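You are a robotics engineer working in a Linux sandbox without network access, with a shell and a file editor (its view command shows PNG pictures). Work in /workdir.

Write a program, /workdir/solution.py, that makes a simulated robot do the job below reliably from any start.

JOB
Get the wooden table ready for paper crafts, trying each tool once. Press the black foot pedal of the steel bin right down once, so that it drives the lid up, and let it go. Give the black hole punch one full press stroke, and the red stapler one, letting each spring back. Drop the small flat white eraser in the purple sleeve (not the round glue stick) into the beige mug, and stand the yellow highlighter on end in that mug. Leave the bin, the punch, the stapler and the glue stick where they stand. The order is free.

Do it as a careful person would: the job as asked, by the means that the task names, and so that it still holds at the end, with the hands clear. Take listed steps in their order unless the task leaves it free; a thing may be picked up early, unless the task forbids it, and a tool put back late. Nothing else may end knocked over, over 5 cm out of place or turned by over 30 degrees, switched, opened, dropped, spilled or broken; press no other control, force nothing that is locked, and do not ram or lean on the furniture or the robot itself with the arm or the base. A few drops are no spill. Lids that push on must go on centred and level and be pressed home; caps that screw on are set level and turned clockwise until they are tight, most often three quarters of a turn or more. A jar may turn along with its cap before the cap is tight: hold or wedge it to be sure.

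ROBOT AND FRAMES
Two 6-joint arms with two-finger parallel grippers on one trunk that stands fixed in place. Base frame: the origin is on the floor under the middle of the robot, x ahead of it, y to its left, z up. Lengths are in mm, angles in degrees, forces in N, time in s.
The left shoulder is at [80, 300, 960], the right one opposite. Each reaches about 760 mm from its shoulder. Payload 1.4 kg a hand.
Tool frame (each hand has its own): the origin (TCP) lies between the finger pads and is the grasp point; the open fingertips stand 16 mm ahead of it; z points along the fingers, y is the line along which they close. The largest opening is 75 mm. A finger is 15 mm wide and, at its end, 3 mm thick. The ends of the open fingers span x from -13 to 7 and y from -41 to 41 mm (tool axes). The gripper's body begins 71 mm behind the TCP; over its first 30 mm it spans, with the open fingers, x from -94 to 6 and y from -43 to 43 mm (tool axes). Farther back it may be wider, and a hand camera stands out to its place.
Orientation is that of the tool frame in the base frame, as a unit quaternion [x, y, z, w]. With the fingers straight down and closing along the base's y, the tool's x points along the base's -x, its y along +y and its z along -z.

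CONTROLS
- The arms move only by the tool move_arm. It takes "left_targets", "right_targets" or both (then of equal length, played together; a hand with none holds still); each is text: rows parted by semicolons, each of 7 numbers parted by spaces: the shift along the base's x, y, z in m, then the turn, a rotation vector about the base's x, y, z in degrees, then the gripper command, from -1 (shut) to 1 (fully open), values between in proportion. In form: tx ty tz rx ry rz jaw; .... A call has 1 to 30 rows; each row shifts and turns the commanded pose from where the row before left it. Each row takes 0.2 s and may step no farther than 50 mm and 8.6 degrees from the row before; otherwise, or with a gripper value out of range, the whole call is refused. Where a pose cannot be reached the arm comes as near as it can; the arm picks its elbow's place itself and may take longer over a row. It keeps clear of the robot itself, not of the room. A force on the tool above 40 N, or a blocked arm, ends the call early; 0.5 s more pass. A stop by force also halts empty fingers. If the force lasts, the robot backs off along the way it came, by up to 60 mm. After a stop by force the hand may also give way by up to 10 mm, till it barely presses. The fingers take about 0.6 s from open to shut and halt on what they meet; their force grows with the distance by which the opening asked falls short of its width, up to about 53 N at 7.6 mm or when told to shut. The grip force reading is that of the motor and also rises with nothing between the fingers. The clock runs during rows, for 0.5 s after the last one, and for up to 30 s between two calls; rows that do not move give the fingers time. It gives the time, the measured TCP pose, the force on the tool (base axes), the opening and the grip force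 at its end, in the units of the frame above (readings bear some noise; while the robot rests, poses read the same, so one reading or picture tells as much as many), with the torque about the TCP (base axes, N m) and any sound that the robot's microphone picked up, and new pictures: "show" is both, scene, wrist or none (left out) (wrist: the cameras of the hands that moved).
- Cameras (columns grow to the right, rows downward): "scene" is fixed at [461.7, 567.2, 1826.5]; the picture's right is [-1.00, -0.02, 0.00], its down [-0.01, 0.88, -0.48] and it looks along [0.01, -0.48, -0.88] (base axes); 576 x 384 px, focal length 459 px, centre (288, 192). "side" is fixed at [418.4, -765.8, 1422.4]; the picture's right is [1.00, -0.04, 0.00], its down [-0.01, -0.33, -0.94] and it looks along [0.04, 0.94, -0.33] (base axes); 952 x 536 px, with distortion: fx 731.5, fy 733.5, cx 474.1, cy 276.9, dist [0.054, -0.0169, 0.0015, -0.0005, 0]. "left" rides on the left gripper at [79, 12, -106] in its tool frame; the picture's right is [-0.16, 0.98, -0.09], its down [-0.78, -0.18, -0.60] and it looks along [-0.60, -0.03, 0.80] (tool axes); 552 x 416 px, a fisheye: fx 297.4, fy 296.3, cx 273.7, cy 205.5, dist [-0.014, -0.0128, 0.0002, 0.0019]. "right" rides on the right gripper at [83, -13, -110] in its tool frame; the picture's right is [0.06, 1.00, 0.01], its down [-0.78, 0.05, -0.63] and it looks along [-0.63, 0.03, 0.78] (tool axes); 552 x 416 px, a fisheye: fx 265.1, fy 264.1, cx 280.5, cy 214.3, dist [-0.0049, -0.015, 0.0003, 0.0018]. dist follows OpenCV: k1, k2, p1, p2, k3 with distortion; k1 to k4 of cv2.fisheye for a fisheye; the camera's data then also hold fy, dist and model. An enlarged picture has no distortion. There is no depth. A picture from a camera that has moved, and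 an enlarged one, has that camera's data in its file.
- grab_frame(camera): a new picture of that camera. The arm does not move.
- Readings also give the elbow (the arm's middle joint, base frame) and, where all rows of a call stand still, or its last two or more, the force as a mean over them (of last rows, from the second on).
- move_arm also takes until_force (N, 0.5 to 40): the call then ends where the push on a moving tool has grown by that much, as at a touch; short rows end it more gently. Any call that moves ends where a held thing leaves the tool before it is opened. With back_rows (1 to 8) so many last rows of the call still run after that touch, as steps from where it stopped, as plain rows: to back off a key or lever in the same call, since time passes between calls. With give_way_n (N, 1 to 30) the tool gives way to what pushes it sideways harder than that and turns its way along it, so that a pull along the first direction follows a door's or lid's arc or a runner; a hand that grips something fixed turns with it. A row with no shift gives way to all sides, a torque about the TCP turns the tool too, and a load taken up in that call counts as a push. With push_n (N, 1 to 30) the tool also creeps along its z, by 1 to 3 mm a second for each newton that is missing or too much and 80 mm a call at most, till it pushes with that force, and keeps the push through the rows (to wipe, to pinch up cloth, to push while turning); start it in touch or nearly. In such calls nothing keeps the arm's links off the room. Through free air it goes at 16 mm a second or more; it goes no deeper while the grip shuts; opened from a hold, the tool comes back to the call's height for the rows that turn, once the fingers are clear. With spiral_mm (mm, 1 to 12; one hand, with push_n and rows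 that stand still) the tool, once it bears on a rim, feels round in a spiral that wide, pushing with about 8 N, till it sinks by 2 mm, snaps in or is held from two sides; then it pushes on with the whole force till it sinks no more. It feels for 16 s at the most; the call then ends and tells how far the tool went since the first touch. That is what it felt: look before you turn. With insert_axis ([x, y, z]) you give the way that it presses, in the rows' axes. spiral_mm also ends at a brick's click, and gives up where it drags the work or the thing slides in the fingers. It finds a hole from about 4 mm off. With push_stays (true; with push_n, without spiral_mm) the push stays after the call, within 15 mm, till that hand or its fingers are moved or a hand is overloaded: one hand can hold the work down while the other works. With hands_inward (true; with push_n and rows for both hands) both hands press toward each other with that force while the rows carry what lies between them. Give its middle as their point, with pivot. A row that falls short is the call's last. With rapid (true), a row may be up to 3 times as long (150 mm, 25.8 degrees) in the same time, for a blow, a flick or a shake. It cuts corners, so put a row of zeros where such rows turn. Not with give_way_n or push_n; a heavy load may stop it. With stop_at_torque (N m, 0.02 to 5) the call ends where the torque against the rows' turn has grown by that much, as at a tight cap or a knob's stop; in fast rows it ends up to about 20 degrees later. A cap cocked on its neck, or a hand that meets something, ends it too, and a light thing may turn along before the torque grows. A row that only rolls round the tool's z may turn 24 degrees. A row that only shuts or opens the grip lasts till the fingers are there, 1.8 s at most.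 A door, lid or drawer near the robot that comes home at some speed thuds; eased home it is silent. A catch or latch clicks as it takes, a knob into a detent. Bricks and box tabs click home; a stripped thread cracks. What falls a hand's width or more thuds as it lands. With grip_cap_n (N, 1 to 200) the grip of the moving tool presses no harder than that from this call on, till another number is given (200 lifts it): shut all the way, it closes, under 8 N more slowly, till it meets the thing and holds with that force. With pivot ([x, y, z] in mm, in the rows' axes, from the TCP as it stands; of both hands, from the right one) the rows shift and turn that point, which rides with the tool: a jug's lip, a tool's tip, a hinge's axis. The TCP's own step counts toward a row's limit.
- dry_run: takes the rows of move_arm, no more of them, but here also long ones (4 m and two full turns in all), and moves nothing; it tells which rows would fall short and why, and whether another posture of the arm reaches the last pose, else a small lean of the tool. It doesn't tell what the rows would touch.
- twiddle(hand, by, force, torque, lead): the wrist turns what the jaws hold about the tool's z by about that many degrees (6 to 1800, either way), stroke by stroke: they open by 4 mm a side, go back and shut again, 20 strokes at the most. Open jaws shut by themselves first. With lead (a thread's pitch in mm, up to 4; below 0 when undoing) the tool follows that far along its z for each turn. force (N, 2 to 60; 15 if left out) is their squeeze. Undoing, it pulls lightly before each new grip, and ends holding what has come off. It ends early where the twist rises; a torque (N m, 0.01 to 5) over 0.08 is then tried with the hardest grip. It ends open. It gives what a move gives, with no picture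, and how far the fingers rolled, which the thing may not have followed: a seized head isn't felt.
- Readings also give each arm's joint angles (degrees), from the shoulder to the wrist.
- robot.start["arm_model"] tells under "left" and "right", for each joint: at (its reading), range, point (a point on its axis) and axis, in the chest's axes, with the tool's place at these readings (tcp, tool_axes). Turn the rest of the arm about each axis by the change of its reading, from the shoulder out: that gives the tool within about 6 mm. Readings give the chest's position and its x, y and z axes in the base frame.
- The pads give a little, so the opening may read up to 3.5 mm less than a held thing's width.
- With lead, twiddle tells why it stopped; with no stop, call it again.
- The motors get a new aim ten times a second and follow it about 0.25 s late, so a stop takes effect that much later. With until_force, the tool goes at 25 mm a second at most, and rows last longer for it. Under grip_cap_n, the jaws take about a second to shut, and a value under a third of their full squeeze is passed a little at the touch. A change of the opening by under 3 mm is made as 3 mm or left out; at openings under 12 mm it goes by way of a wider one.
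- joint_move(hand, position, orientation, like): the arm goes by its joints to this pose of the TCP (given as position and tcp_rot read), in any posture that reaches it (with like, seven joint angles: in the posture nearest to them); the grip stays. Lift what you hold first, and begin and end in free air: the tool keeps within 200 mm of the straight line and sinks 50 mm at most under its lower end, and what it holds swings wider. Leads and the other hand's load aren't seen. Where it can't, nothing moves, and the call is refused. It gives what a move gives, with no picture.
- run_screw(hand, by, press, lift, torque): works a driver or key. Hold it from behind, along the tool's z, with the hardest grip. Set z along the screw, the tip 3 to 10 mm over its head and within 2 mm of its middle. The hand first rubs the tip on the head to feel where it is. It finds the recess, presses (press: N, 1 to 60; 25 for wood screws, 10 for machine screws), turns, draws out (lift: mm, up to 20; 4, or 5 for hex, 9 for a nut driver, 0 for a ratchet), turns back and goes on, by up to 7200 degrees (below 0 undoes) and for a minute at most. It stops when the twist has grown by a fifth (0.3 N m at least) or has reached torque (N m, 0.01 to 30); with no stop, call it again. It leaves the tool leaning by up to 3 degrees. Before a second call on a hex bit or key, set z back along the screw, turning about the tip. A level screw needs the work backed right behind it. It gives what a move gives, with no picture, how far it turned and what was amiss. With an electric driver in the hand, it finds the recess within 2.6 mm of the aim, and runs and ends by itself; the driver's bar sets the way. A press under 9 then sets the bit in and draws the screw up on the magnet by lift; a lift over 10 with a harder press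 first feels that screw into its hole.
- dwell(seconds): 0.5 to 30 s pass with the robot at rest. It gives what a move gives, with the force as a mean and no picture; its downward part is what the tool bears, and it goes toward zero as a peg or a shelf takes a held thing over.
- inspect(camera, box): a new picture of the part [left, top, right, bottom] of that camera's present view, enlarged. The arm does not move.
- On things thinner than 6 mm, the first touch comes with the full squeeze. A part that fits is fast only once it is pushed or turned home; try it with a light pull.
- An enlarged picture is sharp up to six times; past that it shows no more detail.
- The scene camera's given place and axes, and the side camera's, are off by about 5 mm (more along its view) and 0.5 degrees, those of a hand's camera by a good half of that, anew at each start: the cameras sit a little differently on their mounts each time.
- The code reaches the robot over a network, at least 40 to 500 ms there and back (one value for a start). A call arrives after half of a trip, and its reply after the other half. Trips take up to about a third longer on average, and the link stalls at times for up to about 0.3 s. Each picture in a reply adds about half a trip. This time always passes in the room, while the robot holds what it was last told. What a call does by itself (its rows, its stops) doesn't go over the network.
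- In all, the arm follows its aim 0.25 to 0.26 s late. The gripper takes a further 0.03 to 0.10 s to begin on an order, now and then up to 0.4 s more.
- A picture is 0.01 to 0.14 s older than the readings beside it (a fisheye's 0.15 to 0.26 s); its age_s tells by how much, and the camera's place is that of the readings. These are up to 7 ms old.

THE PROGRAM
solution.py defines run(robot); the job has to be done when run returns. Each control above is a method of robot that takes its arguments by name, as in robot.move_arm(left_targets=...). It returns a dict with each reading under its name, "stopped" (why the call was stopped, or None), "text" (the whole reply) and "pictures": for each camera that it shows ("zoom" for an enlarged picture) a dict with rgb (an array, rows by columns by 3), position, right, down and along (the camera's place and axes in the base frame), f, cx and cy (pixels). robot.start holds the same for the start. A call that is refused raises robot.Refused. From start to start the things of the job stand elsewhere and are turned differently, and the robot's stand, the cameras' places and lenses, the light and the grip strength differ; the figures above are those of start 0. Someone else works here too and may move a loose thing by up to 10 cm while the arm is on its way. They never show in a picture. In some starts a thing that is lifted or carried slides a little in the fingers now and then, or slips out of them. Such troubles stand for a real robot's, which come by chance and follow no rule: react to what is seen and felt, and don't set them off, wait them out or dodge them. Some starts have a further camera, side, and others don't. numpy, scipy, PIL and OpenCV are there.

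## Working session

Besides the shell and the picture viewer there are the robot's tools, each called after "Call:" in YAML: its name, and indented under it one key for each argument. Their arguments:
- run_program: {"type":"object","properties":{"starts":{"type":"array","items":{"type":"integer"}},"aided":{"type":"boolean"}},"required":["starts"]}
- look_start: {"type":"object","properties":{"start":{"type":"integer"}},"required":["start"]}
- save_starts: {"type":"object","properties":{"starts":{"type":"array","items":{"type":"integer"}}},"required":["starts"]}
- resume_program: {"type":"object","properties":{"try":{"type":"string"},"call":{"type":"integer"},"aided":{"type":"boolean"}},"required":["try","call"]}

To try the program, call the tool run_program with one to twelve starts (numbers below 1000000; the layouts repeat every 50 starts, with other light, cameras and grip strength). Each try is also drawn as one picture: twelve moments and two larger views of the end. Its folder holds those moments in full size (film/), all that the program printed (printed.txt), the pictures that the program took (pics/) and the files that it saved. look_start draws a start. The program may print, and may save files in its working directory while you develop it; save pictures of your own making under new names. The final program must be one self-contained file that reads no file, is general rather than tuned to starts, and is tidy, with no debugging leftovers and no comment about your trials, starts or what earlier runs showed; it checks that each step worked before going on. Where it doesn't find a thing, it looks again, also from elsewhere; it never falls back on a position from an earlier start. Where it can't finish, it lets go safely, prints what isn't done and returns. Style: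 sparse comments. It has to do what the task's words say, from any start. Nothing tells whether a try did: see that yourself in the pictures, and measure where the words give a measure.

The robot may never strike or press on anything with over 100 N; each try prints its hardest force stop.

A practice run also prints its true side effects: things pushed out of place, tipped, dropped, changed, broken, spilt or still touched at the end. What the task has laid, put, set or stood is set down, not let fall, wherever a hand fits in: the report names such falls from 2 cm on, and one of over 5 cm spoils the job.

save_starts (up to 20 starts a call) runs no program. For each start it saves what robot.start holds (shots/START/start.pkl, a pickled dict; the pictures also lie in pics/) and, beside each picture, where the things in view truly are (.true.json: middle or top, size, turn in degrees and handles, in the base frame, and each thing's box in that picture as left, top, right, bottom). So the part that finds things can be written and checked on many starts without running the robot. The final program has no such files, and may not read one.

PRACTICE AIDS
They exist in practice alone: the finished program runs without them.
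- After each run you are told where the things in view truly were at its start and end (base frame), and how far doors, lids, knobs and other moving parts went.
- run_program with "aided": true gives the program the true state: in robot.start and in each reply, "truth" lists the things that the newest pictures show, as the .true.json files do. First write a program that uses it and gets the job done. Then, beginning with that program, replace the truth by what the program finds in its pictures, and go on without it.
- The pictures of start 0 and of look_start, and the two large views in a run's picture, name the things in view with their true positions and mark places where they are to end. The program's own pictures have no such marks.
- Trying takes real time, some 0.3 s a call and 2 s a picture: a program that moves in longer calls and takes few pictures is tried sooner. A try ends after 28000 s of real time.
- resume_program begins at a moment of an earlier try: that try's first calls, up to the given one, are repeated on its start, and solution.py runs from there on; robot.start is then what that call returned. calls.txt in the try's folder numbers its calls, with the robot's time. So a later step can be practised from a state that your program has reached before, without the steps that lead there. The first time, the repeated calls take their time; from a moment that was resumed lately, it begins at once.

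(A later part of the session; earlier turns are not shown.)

```bash
cd /workdir && cat src/20_shapes.py src/40_view.py
```

```text
# Shapes: the origin lies on the table; x points to the handle, the pedal or the free end.

def slab(x0, x1, half, z0, z1, corner=0.):
    arc = np.linspace(0, np.pi / 2, min(10, int(corner / 3) + 1))
    rim = np.c_[(x1 - x0) / 2 - corner * (1 - np.cos(arc)), half - corner * (1 - np.sin(arc))]
    return np.array([((x0 + x1) / 2 + i * x, j * y, z) for x, y in rim for i, j, z in grid((-1, 1), (-1, 1), (z0, z1))])


def drum(radius, z0, z1):
    return slab(-radius, radius, radius, z0, z1, radius)


def rod(x0, x1, radius, height):
    return drum(radius, x0, x1)[:, ::-1] + height * UP


def mirrored(*corners):
    return np.r_[corners, np.multiply(corners, [1, -1, 1])]


class Part:
    """A convex piece of one colour."""

    def __init__(self, colour, corners, wall=0):
        self.colour, self.corners, self.wall = colour, corners, wall
        self.planes = np.unique(ConvexHull(corners).equations.round(4), axis=0)
        self.middle, self.half = (corners.min(0) + corners.max(0)) / 2, np.ptp(corners, axis=0) / 2
        self.rounding = (self.half[:2].sum() - np.abs(corners - self.middle)[:, :2].sum(1).max()) / (2 - 2 ** .5)


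class Shape:
    """The first part is the one that must be seen; the spots are patches of colour to search for."""

    def __init__(self, name, spots, *parts, size_error=.01):
        self.name, self.spots, self.parts, self.size_error = name, spots, parts, size_error
        self.radius = max(length(part.corners[:, :2]).max() for part in parts)


Spot = namedtuple('Spot', 'colour x z width ring slim', defaults=[0, False])
Size = namedtuple('Size', 'length width height')

ERASER, HIGHLIGHTER, MUG, STAPLER, PUNCH, BIN = 'eraser', 'highlighter', 'mug', 'stapler', 'hole punch', 'bin'
GLUE, NAPKINS = 'glue stick', 'napkin holder'
MUG_RIM, MUG_FLOOR = 100, 5
SIZES = {ERASER: Size(62, 22, 12), HIGHLIGHTER: Size(122, 17, 17)}
SHAPES = [
    Shape(STAPLER, [Spot('red', 0, 46, 50)],
          Part('red', mirrored((67, 9, 44.5), (67, 9, 55.5), (60, 17, 47), (58, 16, 55), (50, 8, 60.5), (10, 18, 52),
                               (10, 10, 59), (-30, 10, 52.5), (-66, 17, 28), (-68, 17, 37), (-71, 8, 41), (-71, 10, 25))),
          Part('dark', slab(-74.5, 73.5, 18, 1, 7, 10)), Part('dark', slab(-68, -40, 11.5, 9, 25)), size_error=.04),
    Shape(HIGHLIGHTER, [Spot('yellow', 4, 9, 42, slim=True)],
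          Part('yellow', rod(-52, 60, 8.5, 8.5)), Part('pale', rod(-61, -52, 7.9, 8.5))),
    Shape(ERASER, [Spot('purple', -11, 7, 20)],
          Part('purple', slab(-28, 7, 11, 0, 11.8)), Part('cream', slab(7, 30.5, 10.6, 0, 11.3))),
    Shape(ERASER, [Spot('purple', -11, 7, 20)],
          Part('purple', slab(-28, 7, 5.9, 0, 22)), Part('cream', slab(7, 30.5, 5.6, .4, 21.6))),
    Shape(MUG, [Spot('pale', 0, MUG_RIM, 40)],
          Part('pale', drum(49.5, MUG_RIM, MUG_RIM + 1), wall=5), Part('cream', drum(50, 3, MUG_RIM), wall=5),
          Part('cream', slab(75.5, 86, 4.5, 30, 78)), Part('cream', slab(50, 77, 4.5, 78, 85)),
          Part('cream', slab(50, 77, 4.5, 24, 30))),
    Shape(BIN, [Spot('dark', 0, 12, 9, 124), Spot('dark', 152, 42, 28)],
          Part('dark', slab(126, 174, 46, 35, 44, 12)), Part('dark', drum(124.5, 0, 24)), Part(None, drum(122, 24, 375)),
          Part(None, slab(110, 146, 35, 345, 370))),
    Shape(PUNCH, [Spot('dark', 0, 32, 55)],
          Part('dark', mirrored((44, 48, 62.5), (43, 48.5, 69), (21.5, 51, 62.5), (-5, 50.5, 53), (-32, 48.5, 36.5),
                                (-30.5, 49, 35))),
          Part('dark', slab(-49, 48.5, 53, 1, 15, 8)), Part('dark', slab(-40.5, -10, 47.5, 15, 35)), size_error=.04),
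    Shape(GLUE, [Spot('purple', 0, 78, 20)],
          Part('purple', drum(12, 61, 97)), Part('cream', drum(12.5, 0, 58)), size_error=.05),
    Shape(GLUE, [Spot('purple', 30, 12, 20)],
          Part('purple', rod(12, 48, 12, 12.5)), Part('cream', rod(-49, 10, 12.5, 12.5)), size_error=.05),
    Shape(NAPKINS, [Spot('pale', 0, 90, 70)], Part('pale', slab(-80, 80, 27, 0, 178, 9)), size_error=.05),
]
OPEN_FINGER = np.array([(7.2, 37.5, 14.2), (7.2, 38.7, 14.2), (-6.1, 37.5, 14.2),
                        (7.2, 37.5, -30), (7.2, 50.3, -30), (-37.6, 37.5, -30)])
OPEN_FINGERS = Shape('fingers', [Spot('dark', 0, 0, 0)], Part('dark', OPEN_FINGER), Part('dark', OPEN_FINGER * [1, -1, 1]))


def shape_of(name):
    return next(shape for shape in SHAPES if shape.name == name)


# Pictures.

COLOURS = ['red', 'purple', 'yellow', 'dark', 'cream', 'pale', 'dusky']
CIRCLE = turn(2, np.arange(0, 360, 20) * DEG)[:, 0]
Outline = namedtuple('Outline', 'points normals colours parts')


def colour_maps(rgb):
    """How much of each colour a pixel has, scaled so that a thing stands out from the wood by 1 or more."""
    r, g, b = np.moveaxis(cv2.GaussianBlur(rgb.astype(np.float32), (0, 0), .7), 2, 0)
    light = np.maximum(np.maximum(r, g), b) + 40
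    return np.vstack([np.clip(((r - g - .7 * abs(g - b)) / light - .12) / .16, 0, 3),
                      np.clip((np.minimum(b - g, 2.5 * (r - g)) / light - .02) / .16, 0, 3),
                      np.clip((g - b - abs(r - g)) / (light + 100) / .09, 0, 3),
                      -np.log(np.maximum(r + abs(r - b), 25) + 30) / .27,
                      (np.log(g + 30) + 20 * (g - .6 * r - .4 * b) / (g + 50)) / .55,
                      (2 * b - r) / (light + 20) / .12,
                      (np.log(.6 * b + .4 * r + 15) - 1.2 * np.log(g + 15)) / .24])


def sample(image, pixels):
    return cv2.remap(image, pixels.astype(np.float32), None, cv2.INTER_LINEAR, borderValue=np.nan)


def axes_across(ray):
    first = unit(np.cross(ray, [.001, .002, 1]))
    return np.array([first, np.cross(unit(ray), first)])


def pierces(part, eye, points, beyond, grown):
    """Whether the rays from the eye to the points, lengthened by the factor beyond, meet the part."""
    rate = (points - eye) @ part.planes[:, :3].T + 1e-9
    crossing = (grown - part.planes[:, :3] @ eye - part.planes[:, 3]) / rate
    return np.where(rate < 0, crossing, 0).max(1) < np.where(rate > 0, crossing, beyond).min(1)


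class View:
    """A picture with its camera. Pictures from one place share a station."""

    def __init__(self, picture, station):
        self.station = station
        self.maps = colour_maps(picture['rgb'])
        self.height, self.width = picture['rgb'].shape[:2]
        self.focal = np.array([picture['f'], picture.get('fy', picture['f'])])
        self.centre = np.array([picture['cx'], picture['cy']]) - .5
        self.fisheye, self.dist = picture.get('model') == 'fisheye', picture.get('dist', np.zeros(5))
        self.eye = np.array(picture['position'], float)
        self.axes = Rotation.from_matrix(np.c_[picture['right'], picture['down'], picture['along']]).as_matrix()
        self.blind = np.full((self.height, self.width), np.nan, np.float32)
        self.blind[2:-2, 2:-2] = 0
        if self.fisheye:
            rows, columns = np.indices(self.blind.shape)
            self.blind[np.hypot(columns - self.centre[0], rows - self.centre[1]) > .99 * self.focal[0]] = np.nan

    def project(self, points):
        x, y, z = np.moveaxis((points - self.eye) @ self.axes, -1, 0)
        if self.fisheye:
            r = np.hypot(x, y) + 1e-9
            angle = np.arctan2(r, z)
            gain = angle / r * np.polyval([*self.dist[::-1], 1], np.minimum(angle, 1.3) ** 2)
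            return np.stack([x * gain, y * gain], -1) * self.focal + self.centre
        k1, k2, p1, p2, k3 = self.dist
        x, y = x / np.maximum(z, 20), y / np.maximum(z, 20)
        r = np.minimum(x * x + y * y, 1.5)
        gain = np.polyval([k3, k2, k1, 1], r) + 2 * (p1 * y + p2 * x)
        return np.stack([x * gain + p2 * r, y * gain + p1 * r], -1) * self.focal + self.centre

    def grain(self, point):
        """A pixel's width at this point."""
        return length(point - self.eye) / self.focal[0]

    def blot(self, mask, loop):
        cv2.fillPoly(mask, [np.clip(self.project(loop), -1e4, 1e4).round().astype(np.int32)], np.nan)

    def hide_balls(self, centres, radii):
        for centre, radius in zip(centres, radii):
            ray = centre - self.eye
            if ray @ self.axes[:, 2] > radius + 25:
                self.blot(self.blind, centre + (radius + 4 + length(ray) / 70) * CIRCLE[:, :2] @ axes_across(ray))

    def rim(self, corners, spacing):
        """Points along the outline of a convex body as seen from here, and their outward normals."""
        middle, rays = corners.mean(0), corners - self.eye
        ahead = middle - self.eye
        flat = rays @ axes_across(ahead).T * (ahead @ ahead / (rays @ ahead))[:, None]
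        loop = cv2.convexHull(flat.astype(np.float32), returnPoints=False).ravel()
        loop = np.r_[loop, loop[0]]
        way = np.r_[0, np.cumsum(length(np.diff(flat[loop], axis=0)))]
        share, side = np.modf(np.interp(np.arange(spacing / 2, way[-1], spacing), way, np.arange(len(way))))
        start, end = corners[loop[side.astype(int)]], corners[loop[side.astype(int) + 1]]
        points = start + share[:, None] * (end - start)
        normals = unit(np.cross(end - start, points - self.eye))
        return points, normals * np.sign(((points - middle) * normals).sum(1))[:, None]

    def outline(self, shape, origin, axes, spacing=4):
        """The rims of a shape's parts, less what other parts hide or continue in the same colour."""
        inverse = np.linalg.inv(axes).T
        eye, pieces = (self.eye - origin) @ inverse, []
        for number, part in enumerate(shape.parts):
            if not part.colour:
                continue
            points, normals = self.rim(origin + part.corners @ axes.T, spacing)
            shown = np.ones(len(points), bool)
            for other in shape.parts:
                if other is not part and other.colour == part.colour:
                    shown &= ~pierces(other, eye, (points + 1.5 * normals - origin) @ inverse, 9, 0)
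                elif other is not part:
                    shown &= ~pierces(other, eye, (points - origin) @ inverse, 1, -1)
            count = shown.sum()
            pieces.append((points[shown], normals[shown], np.full(count, COLOURS.index(part.colour)),
                           np.full(count, number)))
        return Outline(*map(np.concatenate, zip(*pieces)))

    def colour(self, colours, pixels, blind):
        return sample(self.maps, pixels + np.multiply.outer(colours, [0, self.height])) + sample(blind, pixels)

    def contrast(self, outline, blind, width, shifts=np.zeros((1, 2))):
        """For each shift in pixels and each point of the outline: 1 at a clear edge, 0 at none, NaN if unseen."""
        if not len(outline.points):
            return np.zeros((len(shifts), 0))
        width = max(width, 1.6 * self.grain(outline.points[0]))
        inner, outer = (self.colour(outline.colours, self.project(outline.points + d * outline.normals) + shifts[:, None],
                                    blind) for d in (-width, width))
        return np.clip(inner - outer, -.3, 1)

    def slide(self, outline, blind, reach, width):
        """The evidence for the outline where it fits best within reach, and the shift in pixels to there."""
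        if not len(outline.points):
            return 0., np.zeros(2)
        grain = self.grain(outline.points[0])
        shifts = disc_grid(reach, max(width, 1.2 * grain))
        evidence = np.nansum(self.contrast(outline, blind, width, shifts / grain) - .35, 1)
        best = np.argmax(evidence - .15 * np.abs(evidence) * (length(shifts) / reach) ** 2)
        return evidence[best], shifts[best] / grain

    def edges(self, outline, blind, shift, reach):
        """How far outside each point the picture's edge lies, and how strong it is."""
        grain = self.grain(outline.points[0])
        step = max(grain, 1) / 4
        across = np.arange(-int(2 * reach / step) - 5, int(2 * reach / step) + 6) * step
        pixels = self.project(outline.points + across[:, None, None] * outline.normals) + shift
        profile = self.colour(outline.colours, pixels, blind)
        fall = np.nan_to_num(profile[:-10] - profile[10:]) * np.exp(-(across[5:-5, None] / reach) ** 2 / 4)
        peak = np.maximum(fall - .7 * fall.max(0), 0) + 1e-9
        return across[5:-5] @ peak / peak.sum(0), np.clip(fall.max(0), 0, 1) * np.isfinite(profile[len(across) // 2])

    def displaced(self, points, shift):
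        """The points, moved across their rays so that they show so many pixels farther."""
        across = axes_across(points.mean(0) - self.eye)
        slopes = self.project(points[:, None] + across) - self.project(points)[:, None]
        return points + (shift @ np.linalg.inv(slopes)) @ across
```

```bash
cd /workdir && cat src/50_scene.py
```

```text
# What is known of the table and the things on it.

WORK_AREA = np.stack(np.meshgrid(np.arange(-150., 1150, 4), np.arange(-1100., 1100, 4), indexing='ij'), -1)
JOINT_ERROR = np.array([.4, .5, .5, 2.2, 2, 2]) * DEG
IN_SHADE = {ERASER: COLOURS.index('dusky'), HIGHLIGHTER: COLOURS.index('yellow')}
Sighting = namedtuple('Sighting', 'view thing points planes weights noise')


def mount_error(shift, degrees):
    return np.diag([shift, shift, 2.2 * shift] + [degrees * DEG] * 3)


def arm_error(arm):
    """The errors of the joints and the root, which nearly cancel at the TCP in the resting posture."""
    p = arm.pose(arm.reading + np.eye(7, 6) * JOINT_ERROR)[0]
    return np.block([[np.diag(JOINT_ERROR), np.zeros((6, 3))], [(p[6] - p[:6]).T, 2.5 * np.eye(3)]])


def twisted(p, R, twist):
    return p + R @ twist[:3], R @ cv2.Rodrigues(twist[3:])[0]


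def grade(contrast):
    """What share of an outline shows, and how well that share matches."""
    shown = np.isfinite(contrast).sum()
    return shown / max(len(contrast), 20), np.nansum(contrast) / max(shown, 1)


class Thing:
    """A shape with its place: x, y, yaw and scale."""

    def __init__(self, shape, place):
        self.shape, self.place, self.columns = shape, np.array(place, float), None

    def frame(self, table):
        return np.r_[self.place[:2], table], turn(2, self.place[2]) * self.place[3]

    def point(self, table, x=0., z=0.):
        origin, axes = self.frame(table)
        return origin + axes @ [x, 0, z]

    def blocks(self, table):
        yaw, scale = self.place[2:]
        return [Block(*self.point(table, part.middle[0])[:2], yaw, *scale * part.half[:2], scale * part.rounding,
                      table + scale * part.corners[:, 2].max(), part.wall, table + scale * part.corners[:, 2].min())
                for part in self.shape.parts]


class Fingers(Thing):
    """The open fingers, in the tool frame."""

    def __init__(self):
        super().__init__(OPEN_FINGERS, [0, 0, 0, 1])

    def frame(self, table):
        return np.zeros(3), np.eye(3)


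class Scene:
    def __init__(self, arms):
        self.arms = arms
        self.state, self.prior, self.firmness, self.covariance = np.zeros(0), np.zeros(0), *np.zeros((2, 0, 0))
        self.table_column = self.unknown(np.diag([30]), 900)
        self.arm_columns = {arm: self.unknown(arm_error(arm)) for arm in arms}
        self.mount_columns = {arm.side: self.unknown(mount_error(1.7, .25)) for arm in arms}
        self.mount_columns.update({camera: self.unknown(mount_error(3.5, .4)) for camera in ('scene', 'side')})
        self.things, self.views, self.sightings = {}, [], []

    @property
    def table(self):
        return self.state[0]

    def unknown(self, errors, guess=0.):
        guess, covariance = guess + np.zeros(len(errors)), errors @ errors.T
        self.state, self.prior = np.r_[self.state, guess], np.r_[self.prior, guess]
        self.firmness = block_diag(self.firmness, np.linalg.inv(covariance))
        self.covariance = block_diag(self.covariance, covariance)
        return np.arange(len(self.state) - len(errors), len(self.state))

    def table_block(self):
        return Block(0, 0, 0, 5000, 5000, 0, self.table)

    def blocks(self, but=None):
        return [block for name, thing in self.things.items() if name != but for block in thing.blocks(self.table)]

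    def forget_views(self):
        for view in self.views:
            view.maps = view.blind = None
        self.views = []

    def add_view(self, camera, picture):
        arm = next((arm for arm in self.arms if arm.side == camera), None)
        view = View(picture, (camera, *np.round(picture['position'] / 40)))
        view.arm, view.columns, view.mount = arm, self.mount_columns[camera], (view.eye, view.axes)
        if arm:
            p, R = arm.pose(arm.reading)
            view.reading, view.mount = arm.reading, ((view.eye + arm.root - arm.nominal_root - p) @ R, R.T @ view.axes)
            view.columns = np.r_[view.columns, self.unknown(mount_error(1, .15)), self.arm_columns[arm]]
            if arm.opening > WIDEST - 1:
                self.calibrate(camera, picture, view.mount)
        self.place_camera(view)
        for arm in self.arms:
            view.hide_balls(*arm.balls(arm.q, arm.opening))
        self.views.append(view)
        return view

    def calibrate(self, camera, picture, mount):
        """Learns how a hand's camera sits on its mount from where the open fingers show."""
        view = View(picture, None)
        view.arm, view.columns, view.mount = None, self.mount_columns[camera], mount
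        self.place_camera(view)
        self.fit([view], [Fingers()])
        view.maps = view.blind = None

    def place_camera(self, view):
        """Sets the camera's pose from the state, and its shift and turn for a change in each unknown."""
        values = self.state[view.columns]
        if view.arm:
            p, R = view.arm.pose(view.reading + values[12:18] + 1e-5 * np.eye(7, 6))
            eye, axes = twisted(*view.mount, values[:6] + values[6:12])
            eyes, view.axes = p + R @ eye + values[18:] + view.arm.nominal_root - view.arm.root, R[-1] @ axes
            view.eye = eyes[-1]
            by_mount = block_diag(view.axes, view.axes)
            by_joints = np.c_[eyes[:6] - view.eye, Rotation.from_matrix(R[:6] @ R[-1].T).as_rotvec()].T / 1e-5
            view.slopes = np.c_[by_mount, by_mount, by_joints, np.eye(6, 3)]
        else:
            view.eye, view.axes = twisted(*view.mount, values)
            view.slopes = block_diag(view.axes, view.axes)

    def set_state(self, state):
        self.state = state
        for arm, columns in self.arm_columns.items():
            arm.offsets, arm.root = state[columns[:6]], arm.nominal_root + state[columns[6:]]
        for view in {*self.views, *(sighting.view for sighting in self.sightings)}:
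            self.place_camera(view)
        for thing in {sighting.thing for sighting in self.sightings if sighting.thing.columns is not None}:
            thing.place = state[thing.columns]

    def misfit(self, view, thing, points, normals):
        """The points' distances from planes through the eye, their slopes, and the unknowns these belong to."""
        rays, arms = points - view.eye, points - thing.point(self.table)
        slopes = np.c_[normals @ (thing.point(1) - thing.point(0)), np.c_[-normals, np.cross(normals, rays)] @ view.slopes]
        columns = np.r_[self.table_column, view.columns]
        if thing.columns is not None:
            slopes = np.c_[slopes, normals[:, :2], np.cross(arms, normals)[:, 2], (arms * normals).sum(1)]
            columns = np.r_[columns, thing.columns]
        return (rays * normals).sum(1), slopes, columns

    def solve(self, patience):
        for outlier in patience:
            matrix, pull = self.firmness.copy(), self.firmness @ (self.prior - self.state)
            for view, thing, points, planes, weights, noise in self.sightings:
                origin, axes = thing.frame(self.table)
                misfit, slopes, columns = self.misfit(view, thing, origin + points @ axes.T, planes @ view.axes.T)
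                weighted = slopes.T * weights / (noise ** 2 + (misfit / outlier) ** 2)
                matrix[np.ix_(columns, columns)] += weighted @ slopes
                pull[columns] -= weighted @ misfit
            self.covariance = np.linalg.inv(matrix)
            self.set_state(self.state + self.covariance @ pull)

    def doubt(self, view, thing):
        """How far from where it is expected the thing may show in this view."""
        point = thing.point(self.table)
        _, slopes, columns = self.misfit(view, thing, np.array([point, point]), axes_across(point - view.eye))
        return min(45, 3 + 2.5 * np.sqrt(np.trace(slopes @ self.covariance[np.ix_(columns, columns)] @ slopes.T)))

    def mask(self, view, things):
        blind = view.blind.copy()
        for thing in things:
            origin, axes = thing.frame(self.table)
            for part in thing.shape.parts:
                points, normals = view.rim(origin + part.corners @ axes.T, 6)
                view.blot(blind, points + 3 * normals)
        return blind

    def blind_to(self, view, thing):
        """The view's mask, with the things that stand before this one."""
        distance = length(thing.place[:2] - view.eye[:2])
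        return self.mask(view, [other for name, other in self.things.items()
                                if name != thing.shape.name and length(other.place[:2] - view.eye[:2]) < distance])

    def in_view(self, view, thing):
        point = thing.point(self.table, z=thing.shape.spots[0].z)
        if thing.shape.name == MUG and unit(view.eye - point)[2] < .2:
            return False
        margin, pixel = thing.shape.radius / view.grain(point), view.project(point)
        return (pixel > -margin).all() and (pixel < [view.width + margin, view.height + margin]).all()

    def sight(self, view, thing, search):
        """Measures the thing's edges in this view, after a search nearby if asked."""
        self.sightings = [s for s in self.sightings if s.view is not view or s.thing is not thing]
        if not self.in_view(view, thing):
            return
        origin, axes = thing.frame(self.table)
        outline, blind, grain = view.outline(thing.shape, origin, axes), self.blind_to(view, thing), view.grain(origin)
        shift = view.slide(outline, blind, self.doubt(view, thing), 3)[1] if search else np.zeros(2)
        share, match = grade(view.contrast(outline, blind, 3, shift[None])[0])
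        if share > .25 and match > .45:
            outward, strength = view.edges(outline, blind, shift, (2.5 if search else 1.2) + grain / 2)
            rays = unit(view.displaced(outline.points + outward[:, None] * outline.normals, shift) - view.eye)
            planes = unit(outline.normals - rays * (rays * outline.normals).sum(1)[:, None]) @ view.axes
            weights = strength ** 2 * min(.25, 12 / (strength ** 2).sum())
            points = (outline.points - origin) @ np.linalg.inv(axes).T
            self.sightings.append(Sighting(view, thing, points, planes, weights, .6 + .4 * grain))

    def fit(self, views, things):
        for search, patience in ((True, (30, 6, 2)), (True, (6, 2)), (False, (2, 1.5))):
            for view, thing in itertools.product(views, things):
                self.sight(view, thing, search)
            self.solve(patience)

    def verdict(self, view, thing, reach=0):
        """Whether the view shows the thing in its place, or within reach of it: yes 1, no -1, can't tell 0."""
        if not self.in_view(view, thing):
            return 0
        outline, blind = view.outline(thing.shape, *thing.frame(self.table)), self.blind_to(view, thing)
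        shift = view.slide(outline, blind, reach, 2)[1] if reach else np.zeros(2)
        contrast = view.contrast(outline, blind, 3, shift[None])[0]
        share, match = grade(contrast[outline.parts == 0])
        overall = grade(contrast)[1]
        return int(share > .35 and match > .6 and overall > .5) - int(share > .6 and max(match, overall) < .4)

    def votes(self, name, reach=0):
        return sum(self.verdict(view, self.things[name], reach) for view in self.views)

    def mouth(self, view):
        """The view's mask for what shows through the mug's mouth."""
        outside = np.zeros_like(view.blind)
        view.blot(outside, self.things[MUG].point(self.table, z=MUG_RIM) + 43 * CIRCLE)
        return np.where(np.isnan(outside), view.blind, np.float32(np.nan))

    def shows_in_mug(self, view, name):
        colour = np.split(view.maps, len(COLOURS))[IN_SHADE[name]][np.isfinite(self.mouth(view))]
        grain = view.grain(self.things[MUG].point(self.table, z=MUG_RIM / 2))
        return len(colour) > 0 and (colour > np.median(colour) + .95).sum() * grain ** 2 > 60

    def on_mug_floor(self, view, name):
        """Where the thing lies or stands in the mug, as a block about the mug's middle."""
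        floor, blind, half = self.things[MUG].point(self.table, z=MUG_FLOOR), self.mouth(view), np.array(SIZES[name]) / 2
        fits = []
        for yaw, face in itertools.product(np.arange(0, 360, 10) * DEG, [*turn(1, [0, -90 * DEG, 90 * DEG]), turn(0, 90 * DEG)]):
            axes, (a, b, rise) = turn(2, yaw) @ face, abs(face) @ half
            outline = view.outline(shape_of(name), floor + rise * UP - half[2] * axes[:, 2], axes)
            outline.colours[outline.parts == 0] = IN_SHADE[name]
            evidence, shift = view.slide(outline, blind, 44 - a / 1.5, 2)
            ray = view.displaced(floor + rise * UP[None], shift)[0] - view.eye
            middle = view.eye + ray * (floor[2] + rise - view.eye[2]) / ray[2] - floor
            overhang = length(abs(middle @ turn(2, yaw))[:2] + [a, b]) - 46
            fits.append((evidence - 2 * max(overhang, 0), Block(*middle[:2], yaw, a, b, 0, MUG_RIM, 0, -MUG_RIM)))
        return max(fits)[1]

    def in_hand(self, arm, hold):
        """The hold that fits the views best, if the thing may have swung or slid between the fingers."""
        (p, R), size = arm.pose(arm.q), SIZES[hold.name]

        def outline(view, swing, slide, flip):
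            changed = hold.changed(swing * DEG, slide)
            axes = R @ turn(1, -changed.angle) @ turn(2, flip * DEG)
            return view.outline(shape_of(hold.name), p + R @ changed.middle - size.height / 2 * axes[:, 2], axes)

        def fits(*change):
            return [view.slide(outline(view, *change), view.blind, 3 if view.arm else 6, 2) for view in self.views]

        def match(shifts, *change):
            return sum(np.nansum(view.contrast(outline(view, *change), view.blind, 2, shift[None]) - .35)
                       for view, shift in zip(self.views, shifts))

        swing = slide = flip = 0
        for swings in (np.arange(-39, 40, 3), np.arange(-3, 3.1, 1.5)):
            swing = max(swing + swings, key=lambda s: sum(evidence for evidence, _ in fits(s, slide, flip)) - abs(s) / 10)
            shifts = [shift for _, shift in fits(swing, slide, flip)]
            slide, flip = max(grid(range(-96, 49, 3), (0, 180)), key=lambda c: match(shifts, swing, *c) - abs(c[0]) ** .5 / 2)
        return hold.changed(swing * DEG, slide)

    def places(self, shape, spot, count):
        """Where on the table the views agree best that this spot of colour lies."""
        points = np.dstack([WORK_AREA, np.full(WORK_AREA.shape[:2], self.table + spot.z)])
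        span = np.arange(-int(spot.ring / 4 + spot.width), int(spot.ring / 4 + spot.width) + 1) * 4.
        off = (np.hypot(*np.meshgrid(span, span)) - spot.ring) / spot.width
        kernels = [kernel / kernel.sum() for kernel in (np.exp(-off ** 2), np.exp(-off ** 2 / 4))]
        votes = np.zeros(points.shape[:2], np.float32)
        for view in self.views:
            blind = self.mask(view, [thing for name, thing in self.things.items() if name != shape.name])
            colour = view.colour(COLOURS.index(spot.colour), view.project(points), blind)
            layers = np.dstack([np.nan_to_num(colour), np.isfinite(colour)]).astype(np.float32)
            if spot.slim:
                broad = cv2.morphologyEx(np.nan_to_num(colour, nan=9), cv2.MORPH_OPEN, np.ones((11, 11)))
                layers[..., 0] = np.maximum(layers[..., 0] - broad, 0)
            inner, outer = (cv2.filter2D(layers, -1, kernel) for kernel in kernels)
            excess = np.maximum(inner[..., 0] - inner[..., 1] * outer[..., 0] / np.maximum(outer[..., 1], .01), 0)
            votes += excess / (excess + .5)
        votes[np.min([length(WORK_AREA - arm.root[:2]) for arm in self.arms], 0) > 1000] = 0
        for block in TRUNK + self.blocks(but=shape.name):
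            votes[block.footprint().gap(points) < 10 + spot.ring] = 0
        peaks = np.flatnonzero((votes == cv2.dilate(votes, np.ones((15, 15)))) & (votes > .01))
        return list(WORK_AREA.reshape(-1, 2)[peaks[np.argsort(-votes.flat[peaks])[:count]]])

    def guess(self, shape, spot, place):
        """The evidence for the shape with its spot near this place, and the thing turned as fits best."""
        unturned = Thing(shape, [*place, 0, 1])
        views = [(view, self.blind_to(view, unturned), 8 + spot.width / 4 + self.doubt(view, unturned))
                 for view in self.views if self.in_view(view, unturned)]

        def evidence(yaw, width):
            thing = Thing(shape, [*place - spot.x * turn(2, yaw)[:2, 0], yaw, 1])
            outlines = (view.outline(shape, *thing.frame(self.table), 7) for view, _, _ in views)
            return sum(max(view.slide(outline, blind, reach, width)[0], 0)
                       for outline, (view, blind, reach) in zip(outlines, views)), thing

        step = min(14 / shape.radius, 20 * DEG)
        coarse = sorted(np.arange(0, 2 * np.pi, step), key=lambda yaw: -evidence(yaw, 5)[0])[:4]
        return max((evidence(yaw + change * step, 3) for yaw in coarse for change in (-1 / 3, 0, 1 / 3)),
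                   key=lambda pair: pair[0])

    def adopt(self, thing):
        """Fits a guessed thing to the views, and keeps it if it stands free and shows from two stations."""
        thing.columns = self.unknown(np.diag([12, 12, .15, thing.shape.size_error]), thing.place)
        before = self.state, self.covariance, self.sightings
        self.fit(self.views, [thing])
        verdicts = [self.verdict(view, thing) for view in self.views]
        stations = {view.station for view, verdict in zip(self.views, verdicts) if verdict > 0}
        free = all(block.footprint().gap(thing.point(self.table)) > 5 for block in self.blocks(but=thing.shape.name))
        if free and len(stations) > 1 and sum(verdicts) > 0:
            self.things[thing.shape.name] = thing
            return True
        state, self.covariance, self.sightings = before
        self.set_state(state)
        return False

    def leads(self, name, count):
        """Shapes, spots and places to try for a thing, the likeliest first."""
        shapes = {spot: shape for shape in SHAPES if shape.name == name for spot in shape.spots}
        ranked = [(rank, shape, spot, place) for spot, shape in shapes.items()
                  for rank, place in enumerate(self.places(shape, spot, count))]
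        return [lead[1:] for lead in sorted(ranked, key=lambda lead: lead[0])]

    def find(self, name):
        for shape, spot, place in self.leads(name, 3):
            rivals = [other for other in SHAPES if other is not shape and other.spots[0].colour == spot.colour == 'purple']
            guesses = [self.guess(shape, spot, place)] + [self.guess(other, other.spots[0], place) for other in rivals]
            thing = max(guesses, key=lambda pair: pair[0])[1]
            if thing.shape.name == name and self.adopt(thing):
                return True
        return False
```

```bash
cd /workdir && cat dev/logger.py dev/truth_things.py dev/sum.py dev/drift.py; ls runs; ls shots
```

```text
import pickle, traceback
NO_SIDE = True
LOG = dict(views=[], truth={}, notes=[])
np.set_printoptions(precision=1, suppress=True, linewidth=190)
def note(*a):
    LOG['notes'].append(f"[{LOG.get('calls', 0)}|{len(LOG['views']) - 2}] " + ' '.join(map(str, a)))
def hook(cls, name, before=None, after=None):
    f = getattr(cls, name)
    def g(*a, **k):
        if before: before(*a, **k)
        r = f(*a, **k)
        if after: after(r, *a, **k)
        return r
    setattr(cls, name, g)
def _view(self, camera, picture):
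    pic = dict(picture); pic['rgb'] = cv2.imencode('.png', picture['rgb'])[1]
    LOG['views'].append((camera, pic, [(a.reading.copy(), a.opening) for a in self.arms], dict(LOG['truth']), len(self.views), list(self.things), LOG.get('hold')))
hook(Scene, 'add_view', _view)
def _err(sc, n):
    try:
        W, z = true_things(LOG['truth']); d = sc.things[n].place - W[n].place
        return f'err({d[0]:.0f},{d[1]:.0f},{sc.table - z:.0f},{(d[2] / DEG + 180) % 360 - 180:.0f})'
    except KeyError: return ''
hook(Scene, 'find', None, lambda r, s, n, *a: note('find', n, r and s.things[n].place, _err(s, n)))
hook(Workshop, 'all_in_place', None, lambda r, s, a, n, **k: note('in place', n, r, {k[:3]: s.scene.votes(k) for k in s.scene.things}, _err(s.scene, n)))
def _plan(p, s, n, *a):
    R = np.reshape(p.turns, (-1, 3, 3))[-1]; LOG['plan'] = p; LOG['scene'] = s.scene; LOG['hold'] = p.hold and tuple(p.hold)
    note('plan', n, p.arm.side, f'cost {p.cost:.0f} tilt {tilt(R):.0f} bank {np.arcsin(R[2, 1]) / DEG:.0f}', p.hold and round(p.hold.angle / DEG), p.direct, p.way(s.scene.table)[-1] / DEG)
hook(Workshop, 'approach', None, _plan)
def _moved(r, a, *x, **k):
    p = LOG.get('plan')
    if not p or p.arm is not a: return
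    P, R = a.pose(a.q); d = P - p.goal(LOG['scene'].table)
    if length(d) > 60: return
    n = p.thing.shape.name; T = LOG['truth']; key = {BIN: 'trash can pedal', PUNCH: 'hole punch lever', STAPLER: 'stapler arm'}.get(n)
    R0 = np.reshape(p.turns, (-1, 3, 3))[-1]
    extra = (T.get(key, {}).get('now'), T.get('trash can lid', {}).get('now') if n == BIN else '', f"F={np.array(LOG.get('forces', [])[1:])}") if key else ()
    note('   at', d @ turn(2, p.thing.place[2]), f'rot {angle_between(R, R0) / DEG:.0f} lag {angle_between(R, a.pose(a.aim)[1]) / DEG:.0f} aimz {a.pose(a.aim)[0][2] - P[2]:.0f} open {a.opening}', LOG['last'].get(a.side + '_ft_force'), *extra, LOG['last'].get('sound', ''))
    LOG['forces'] = []
hook(Arm, 'follow', None, _moved)
hook(Arm, 'rest', None, _moved)
hook(Arm, 'strained', lambda a, q, f: q.ndim == 1 and LOG.setdefault('forces', []).append(round(-f[2], 1)))
hook(Workshop, 'still_there', None, lambda r, s, a, n: r or note('GONE', n))
def _inhand(r, s, a, h):
    p, R = a.pose(a.q); T = LOG['truth']; e = ''
    if h.name in T and 'mug' in T:
        W, z = true_things(T); e = (T[h.name]['centre'] + np.r_[(s.things[MUG].place - W[MUG].place)[:2], s.table - z] - p) @ R
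    note('in hand', h.name, h.middle, round(h.angle / DEG), '->', r.middle, round(r.angle / DEG), 'true', e)
hook(Scene, 'in_hand', None, _inhand)
def _floor(r, s, v, n):
    T = LOG['truth']; e = ''
    if n in T and 'mug' in T: e = np.r_[T[n]['centre'][:2] - true_things(T)[0][MUG].place[:2], T[n]['yaw'] % 360]
    note('on floor', np.r_[r[:2], r[2] / DEG], 'true', e, 'eye', v.eye - s.things[MUG].point(s.table))
hook(Scene, 'on_mug_floor', None, _floor)
hook(Scene, 'shows_in_mug', None, lambda r, s, v, n: note('shows', n, r))
hook(Workshop, 'bear_down', None, lambda r, s, p, t, a, d: note('depths', p.thing.shape.name, '' if r else 'SLID', np.array(d[2:])))
hook(Workshop, 'lay_down', lambda s: (note('LAY'), LOG.pop('plan', 0)))
hook(Trouble, '__init__', lambda s, *a: note('TROUBLE', *a))

class Spy:
    def __init__(s, r):
        if NO_SIDE: r.start['pictures'].pop('side', 0)
        s.r = r; s.start = r.start; s.Refused = r.Refused; s.note(r.start); LOG['start'] = r.start; LOG['calls'] = 0
    def note(s, reply):
        LOG['calls'] = LOG.get('calls', 0) + 1
        for t in reply.get('truth') or []:
            o = LOG['truth'].get(t['name'])
            if o and 'size' in t and 'centre' in t and length(np.subtract(t['centre'], o['centre'])) > 4: note('      truth', t['name'], o['centre'], '->', t['centre'], t['yaw'], t['tilt'])
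            LOG['truth'][t['name']] = t
        LOG['last'] = reply
        return reply
    def __getattr__(s, k):
        return lambda **kw: s.note(getattr(s.r, k)(**kw))

_run = run
def run(robot):
    try: _run(Spy(robot))
    except Exception: traceback.print_exc(limit=-3); note(traceback.format_exc())
    finally:
        LOG.pop('plan', 0); LOG.pop('scene', 0)
        pickle.dump(LOG, open('log.pkl', 'wb')); open('notes.txt', 'w').write('\n'.join(LOG['notes']) + '\n')
def true_things(T):
    S = {s.name: s for s in SHAPES[::-1]}; W = {}
    z = T['stapler arm']['pivot'][2] - 24 if 'stapler' not in T else T['stapler']['foot_top_z'][0]
    for n in (ERASER, HIGHLIGHTER):
        if n in T: W[n] = Thing(S[n], [*T[n]['centre'][:2], T[n]['yaw'] * DEG, 1])
    if 'mug' in T:
        y = T['mug']['yaw'] * DEG; W[MUG] = Thing(S[MUG], [*(T['mug']['centre'] - 18.5 * turn(2, y)[:, 0])[:2], y, 1])
    elif 'cart mug' in T:
        t = T['cart mug']; W[MUG] = Thing(S[MUG], [*t.get('top', t.get('centre'))[:2], t['yaw'] * DEG, 1])
    for n, k, px, hx in ((STAPLER, 'stapler arm', -59, 40), (PUNCH, 'hole punch lever', -27, 35), (BIN, 'trash can pedal', None, 153)):
        if k in T:
            h = np.array(T[k]['handles'][0]); d = (h - T[k]['pivot'])[:2]; s = length(d) / (hx - px) if px else 1
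            a = np.cross(T[k]['axis'], UP)[:2]; d = unit(a * np.sign(a @ d))
            W[n] = Thing(S[n], [*(h[:2] - hx * s * d), np.arctan2(d[1], d[0]), s])
    if GLUE in T:
        t = T[GLUE]; W[GLUE] = Thing([s for s in SHAPES if s.name == GLUE][int(np.ptp(t['foot_top_z']) < 50)], [*t['centre'][:2], t['yaw'] * DEG, 1])
    return W, z
import sys,re,pickle,numpy as np
for p in sys.argv[1:]:
    N=open(p+'/notes.txt').read().split('\n');o=[];cur=None;mx={}
    for l in N:
        if '] plan ' in l:
            m=re.search(r'plan (.*) (left|right) cost (\d+) tilt (\d+)',l);cur=m[1][:3];o.append(f'{cur}:{m[2][0]}{m[3]}t{m[4]}');rows=[]
        m=re.search(r'at \[(.*?)\].*\] (-?[\d.]+) .*F=\[(.+?)\]',l)
        if m: rows.append((float(m[2]),[float(x) for x in m[3].split()],float(m[1].split()[0])))
        if '] depths' in l:
            t=l.split('[')[-1].strip(' ]').split()[-1]
            if rows:
                full={'bin':6,'hol':15.7,'sta':8.9}[cur];f=[r[1][0] for r in rows if r[0]>=full]
                o[-1]+=f"({max(r[0] for r in rows)}@{f[0] if f else '!!!'} F{rows[-1][1]} x{rows[-1][2]:.0f} tr{t})"
            else: o[-1]+=f'(tr{t})'
        if re.search('TROUBLE|SLID|GONE|LAY|Error|in place.* False|shows.*False',l) or re.search(r'find (?!napk).*False',l): o.append('{'+re.sub(r'\{.*','',l)[:75]+'}')
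        if 'on floor' in l: o.append(re.sub(' +',' ',l.split('on floor')[1].split('eye')[0]))
    T=pickle.load(open(p+'/log.pkl','rb'))['truth']
    if 'highlighter' in T:
        h=np.ptp(T['highlighter']['foot_top_z']);o.append(f'lean{np.degrees(np.arccos(min(1,h/123.2)))+8:.0f}' if h<121.5 else 'upright')
    print(p[5:],*o,'|',open(p+'/printed.txt').read().strip().split('\n')[-1],N[-2].split('|')[0])
import sys,re,glob,numpy as np
key=sys.argv[1]
for p in sys.argv[2:]:
    on=False;rows=[];yaw=0
    for l in open(p+'/notes.txt'):
        m=re.search(r'find .*'+key+r' \[(.*?)\]',l)
        if m: yaw=np.degrees(float(m[1].split()[2]))
        if '] plan ' in l:
            on=key in l
            if on: q=np.array(l.split('[')[-1].strip(' ]\n').split(),float);h=f"t{re.search(r'tilt (.*?) ',l)[1]} h{(q[0]-yaw+180)%360-180:4.0f} roll{q[5]:4.0f}"
        m=re.search(r'at \[(.*?)\].*F=\[(.+?)\]',l)
        if on and m: rows.append(np.array(m[1].split(),float))
    if rows: print(p[5:].ljust(12),h,*[f'{r[0]:.0f},{r[1]:.0f}' for r in rows])
003_start0
004_start0
004_start1
004_start2
004_start5
005_start1
005_start2
006_start1
006_start2
007_start4
008_start0
008_start1
008_start12
008_start14
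008_start15
008_start2
008_start3
008_start4
008_start5
008_start6
008_start7
008_start8
009_start0
009_start14
010_start0
010_start1
010_start14
010_start2
010_start3
010_start4
011_start0
011_start1
011_start14
011_start3
011_start4
011_start5
011_start6
011_start7
012_start14
013_start1
014_start1
015_start1
016_start1
016_start12
016_start14
016_start15
016_start20
016_start22
016_start26
016_start3
016_start30
016_start36
017_start26
018_start0
018_start1
018_start12
018_start15
018_start2
018_start22
018_start26
018_start30
018_start4
018_start5
019_start22
019_start56
019_start57
019_start58
019_start59
019_start60
019_start61
019_start63
019_start66
019_start67
019_start68
019_start76
020_start66
021_start119
021_start121
021_start123
021_start124
021_start125
021_start127
021_start128
021_start129
021_start131
021_start63
0
1
10
11
12
13
14
15
16
17
18
19
2
20
21
22
23
24
25
26
27
28
29
3
30
31
32
33
34
35
36
37
4
5
6
7
8
9
```

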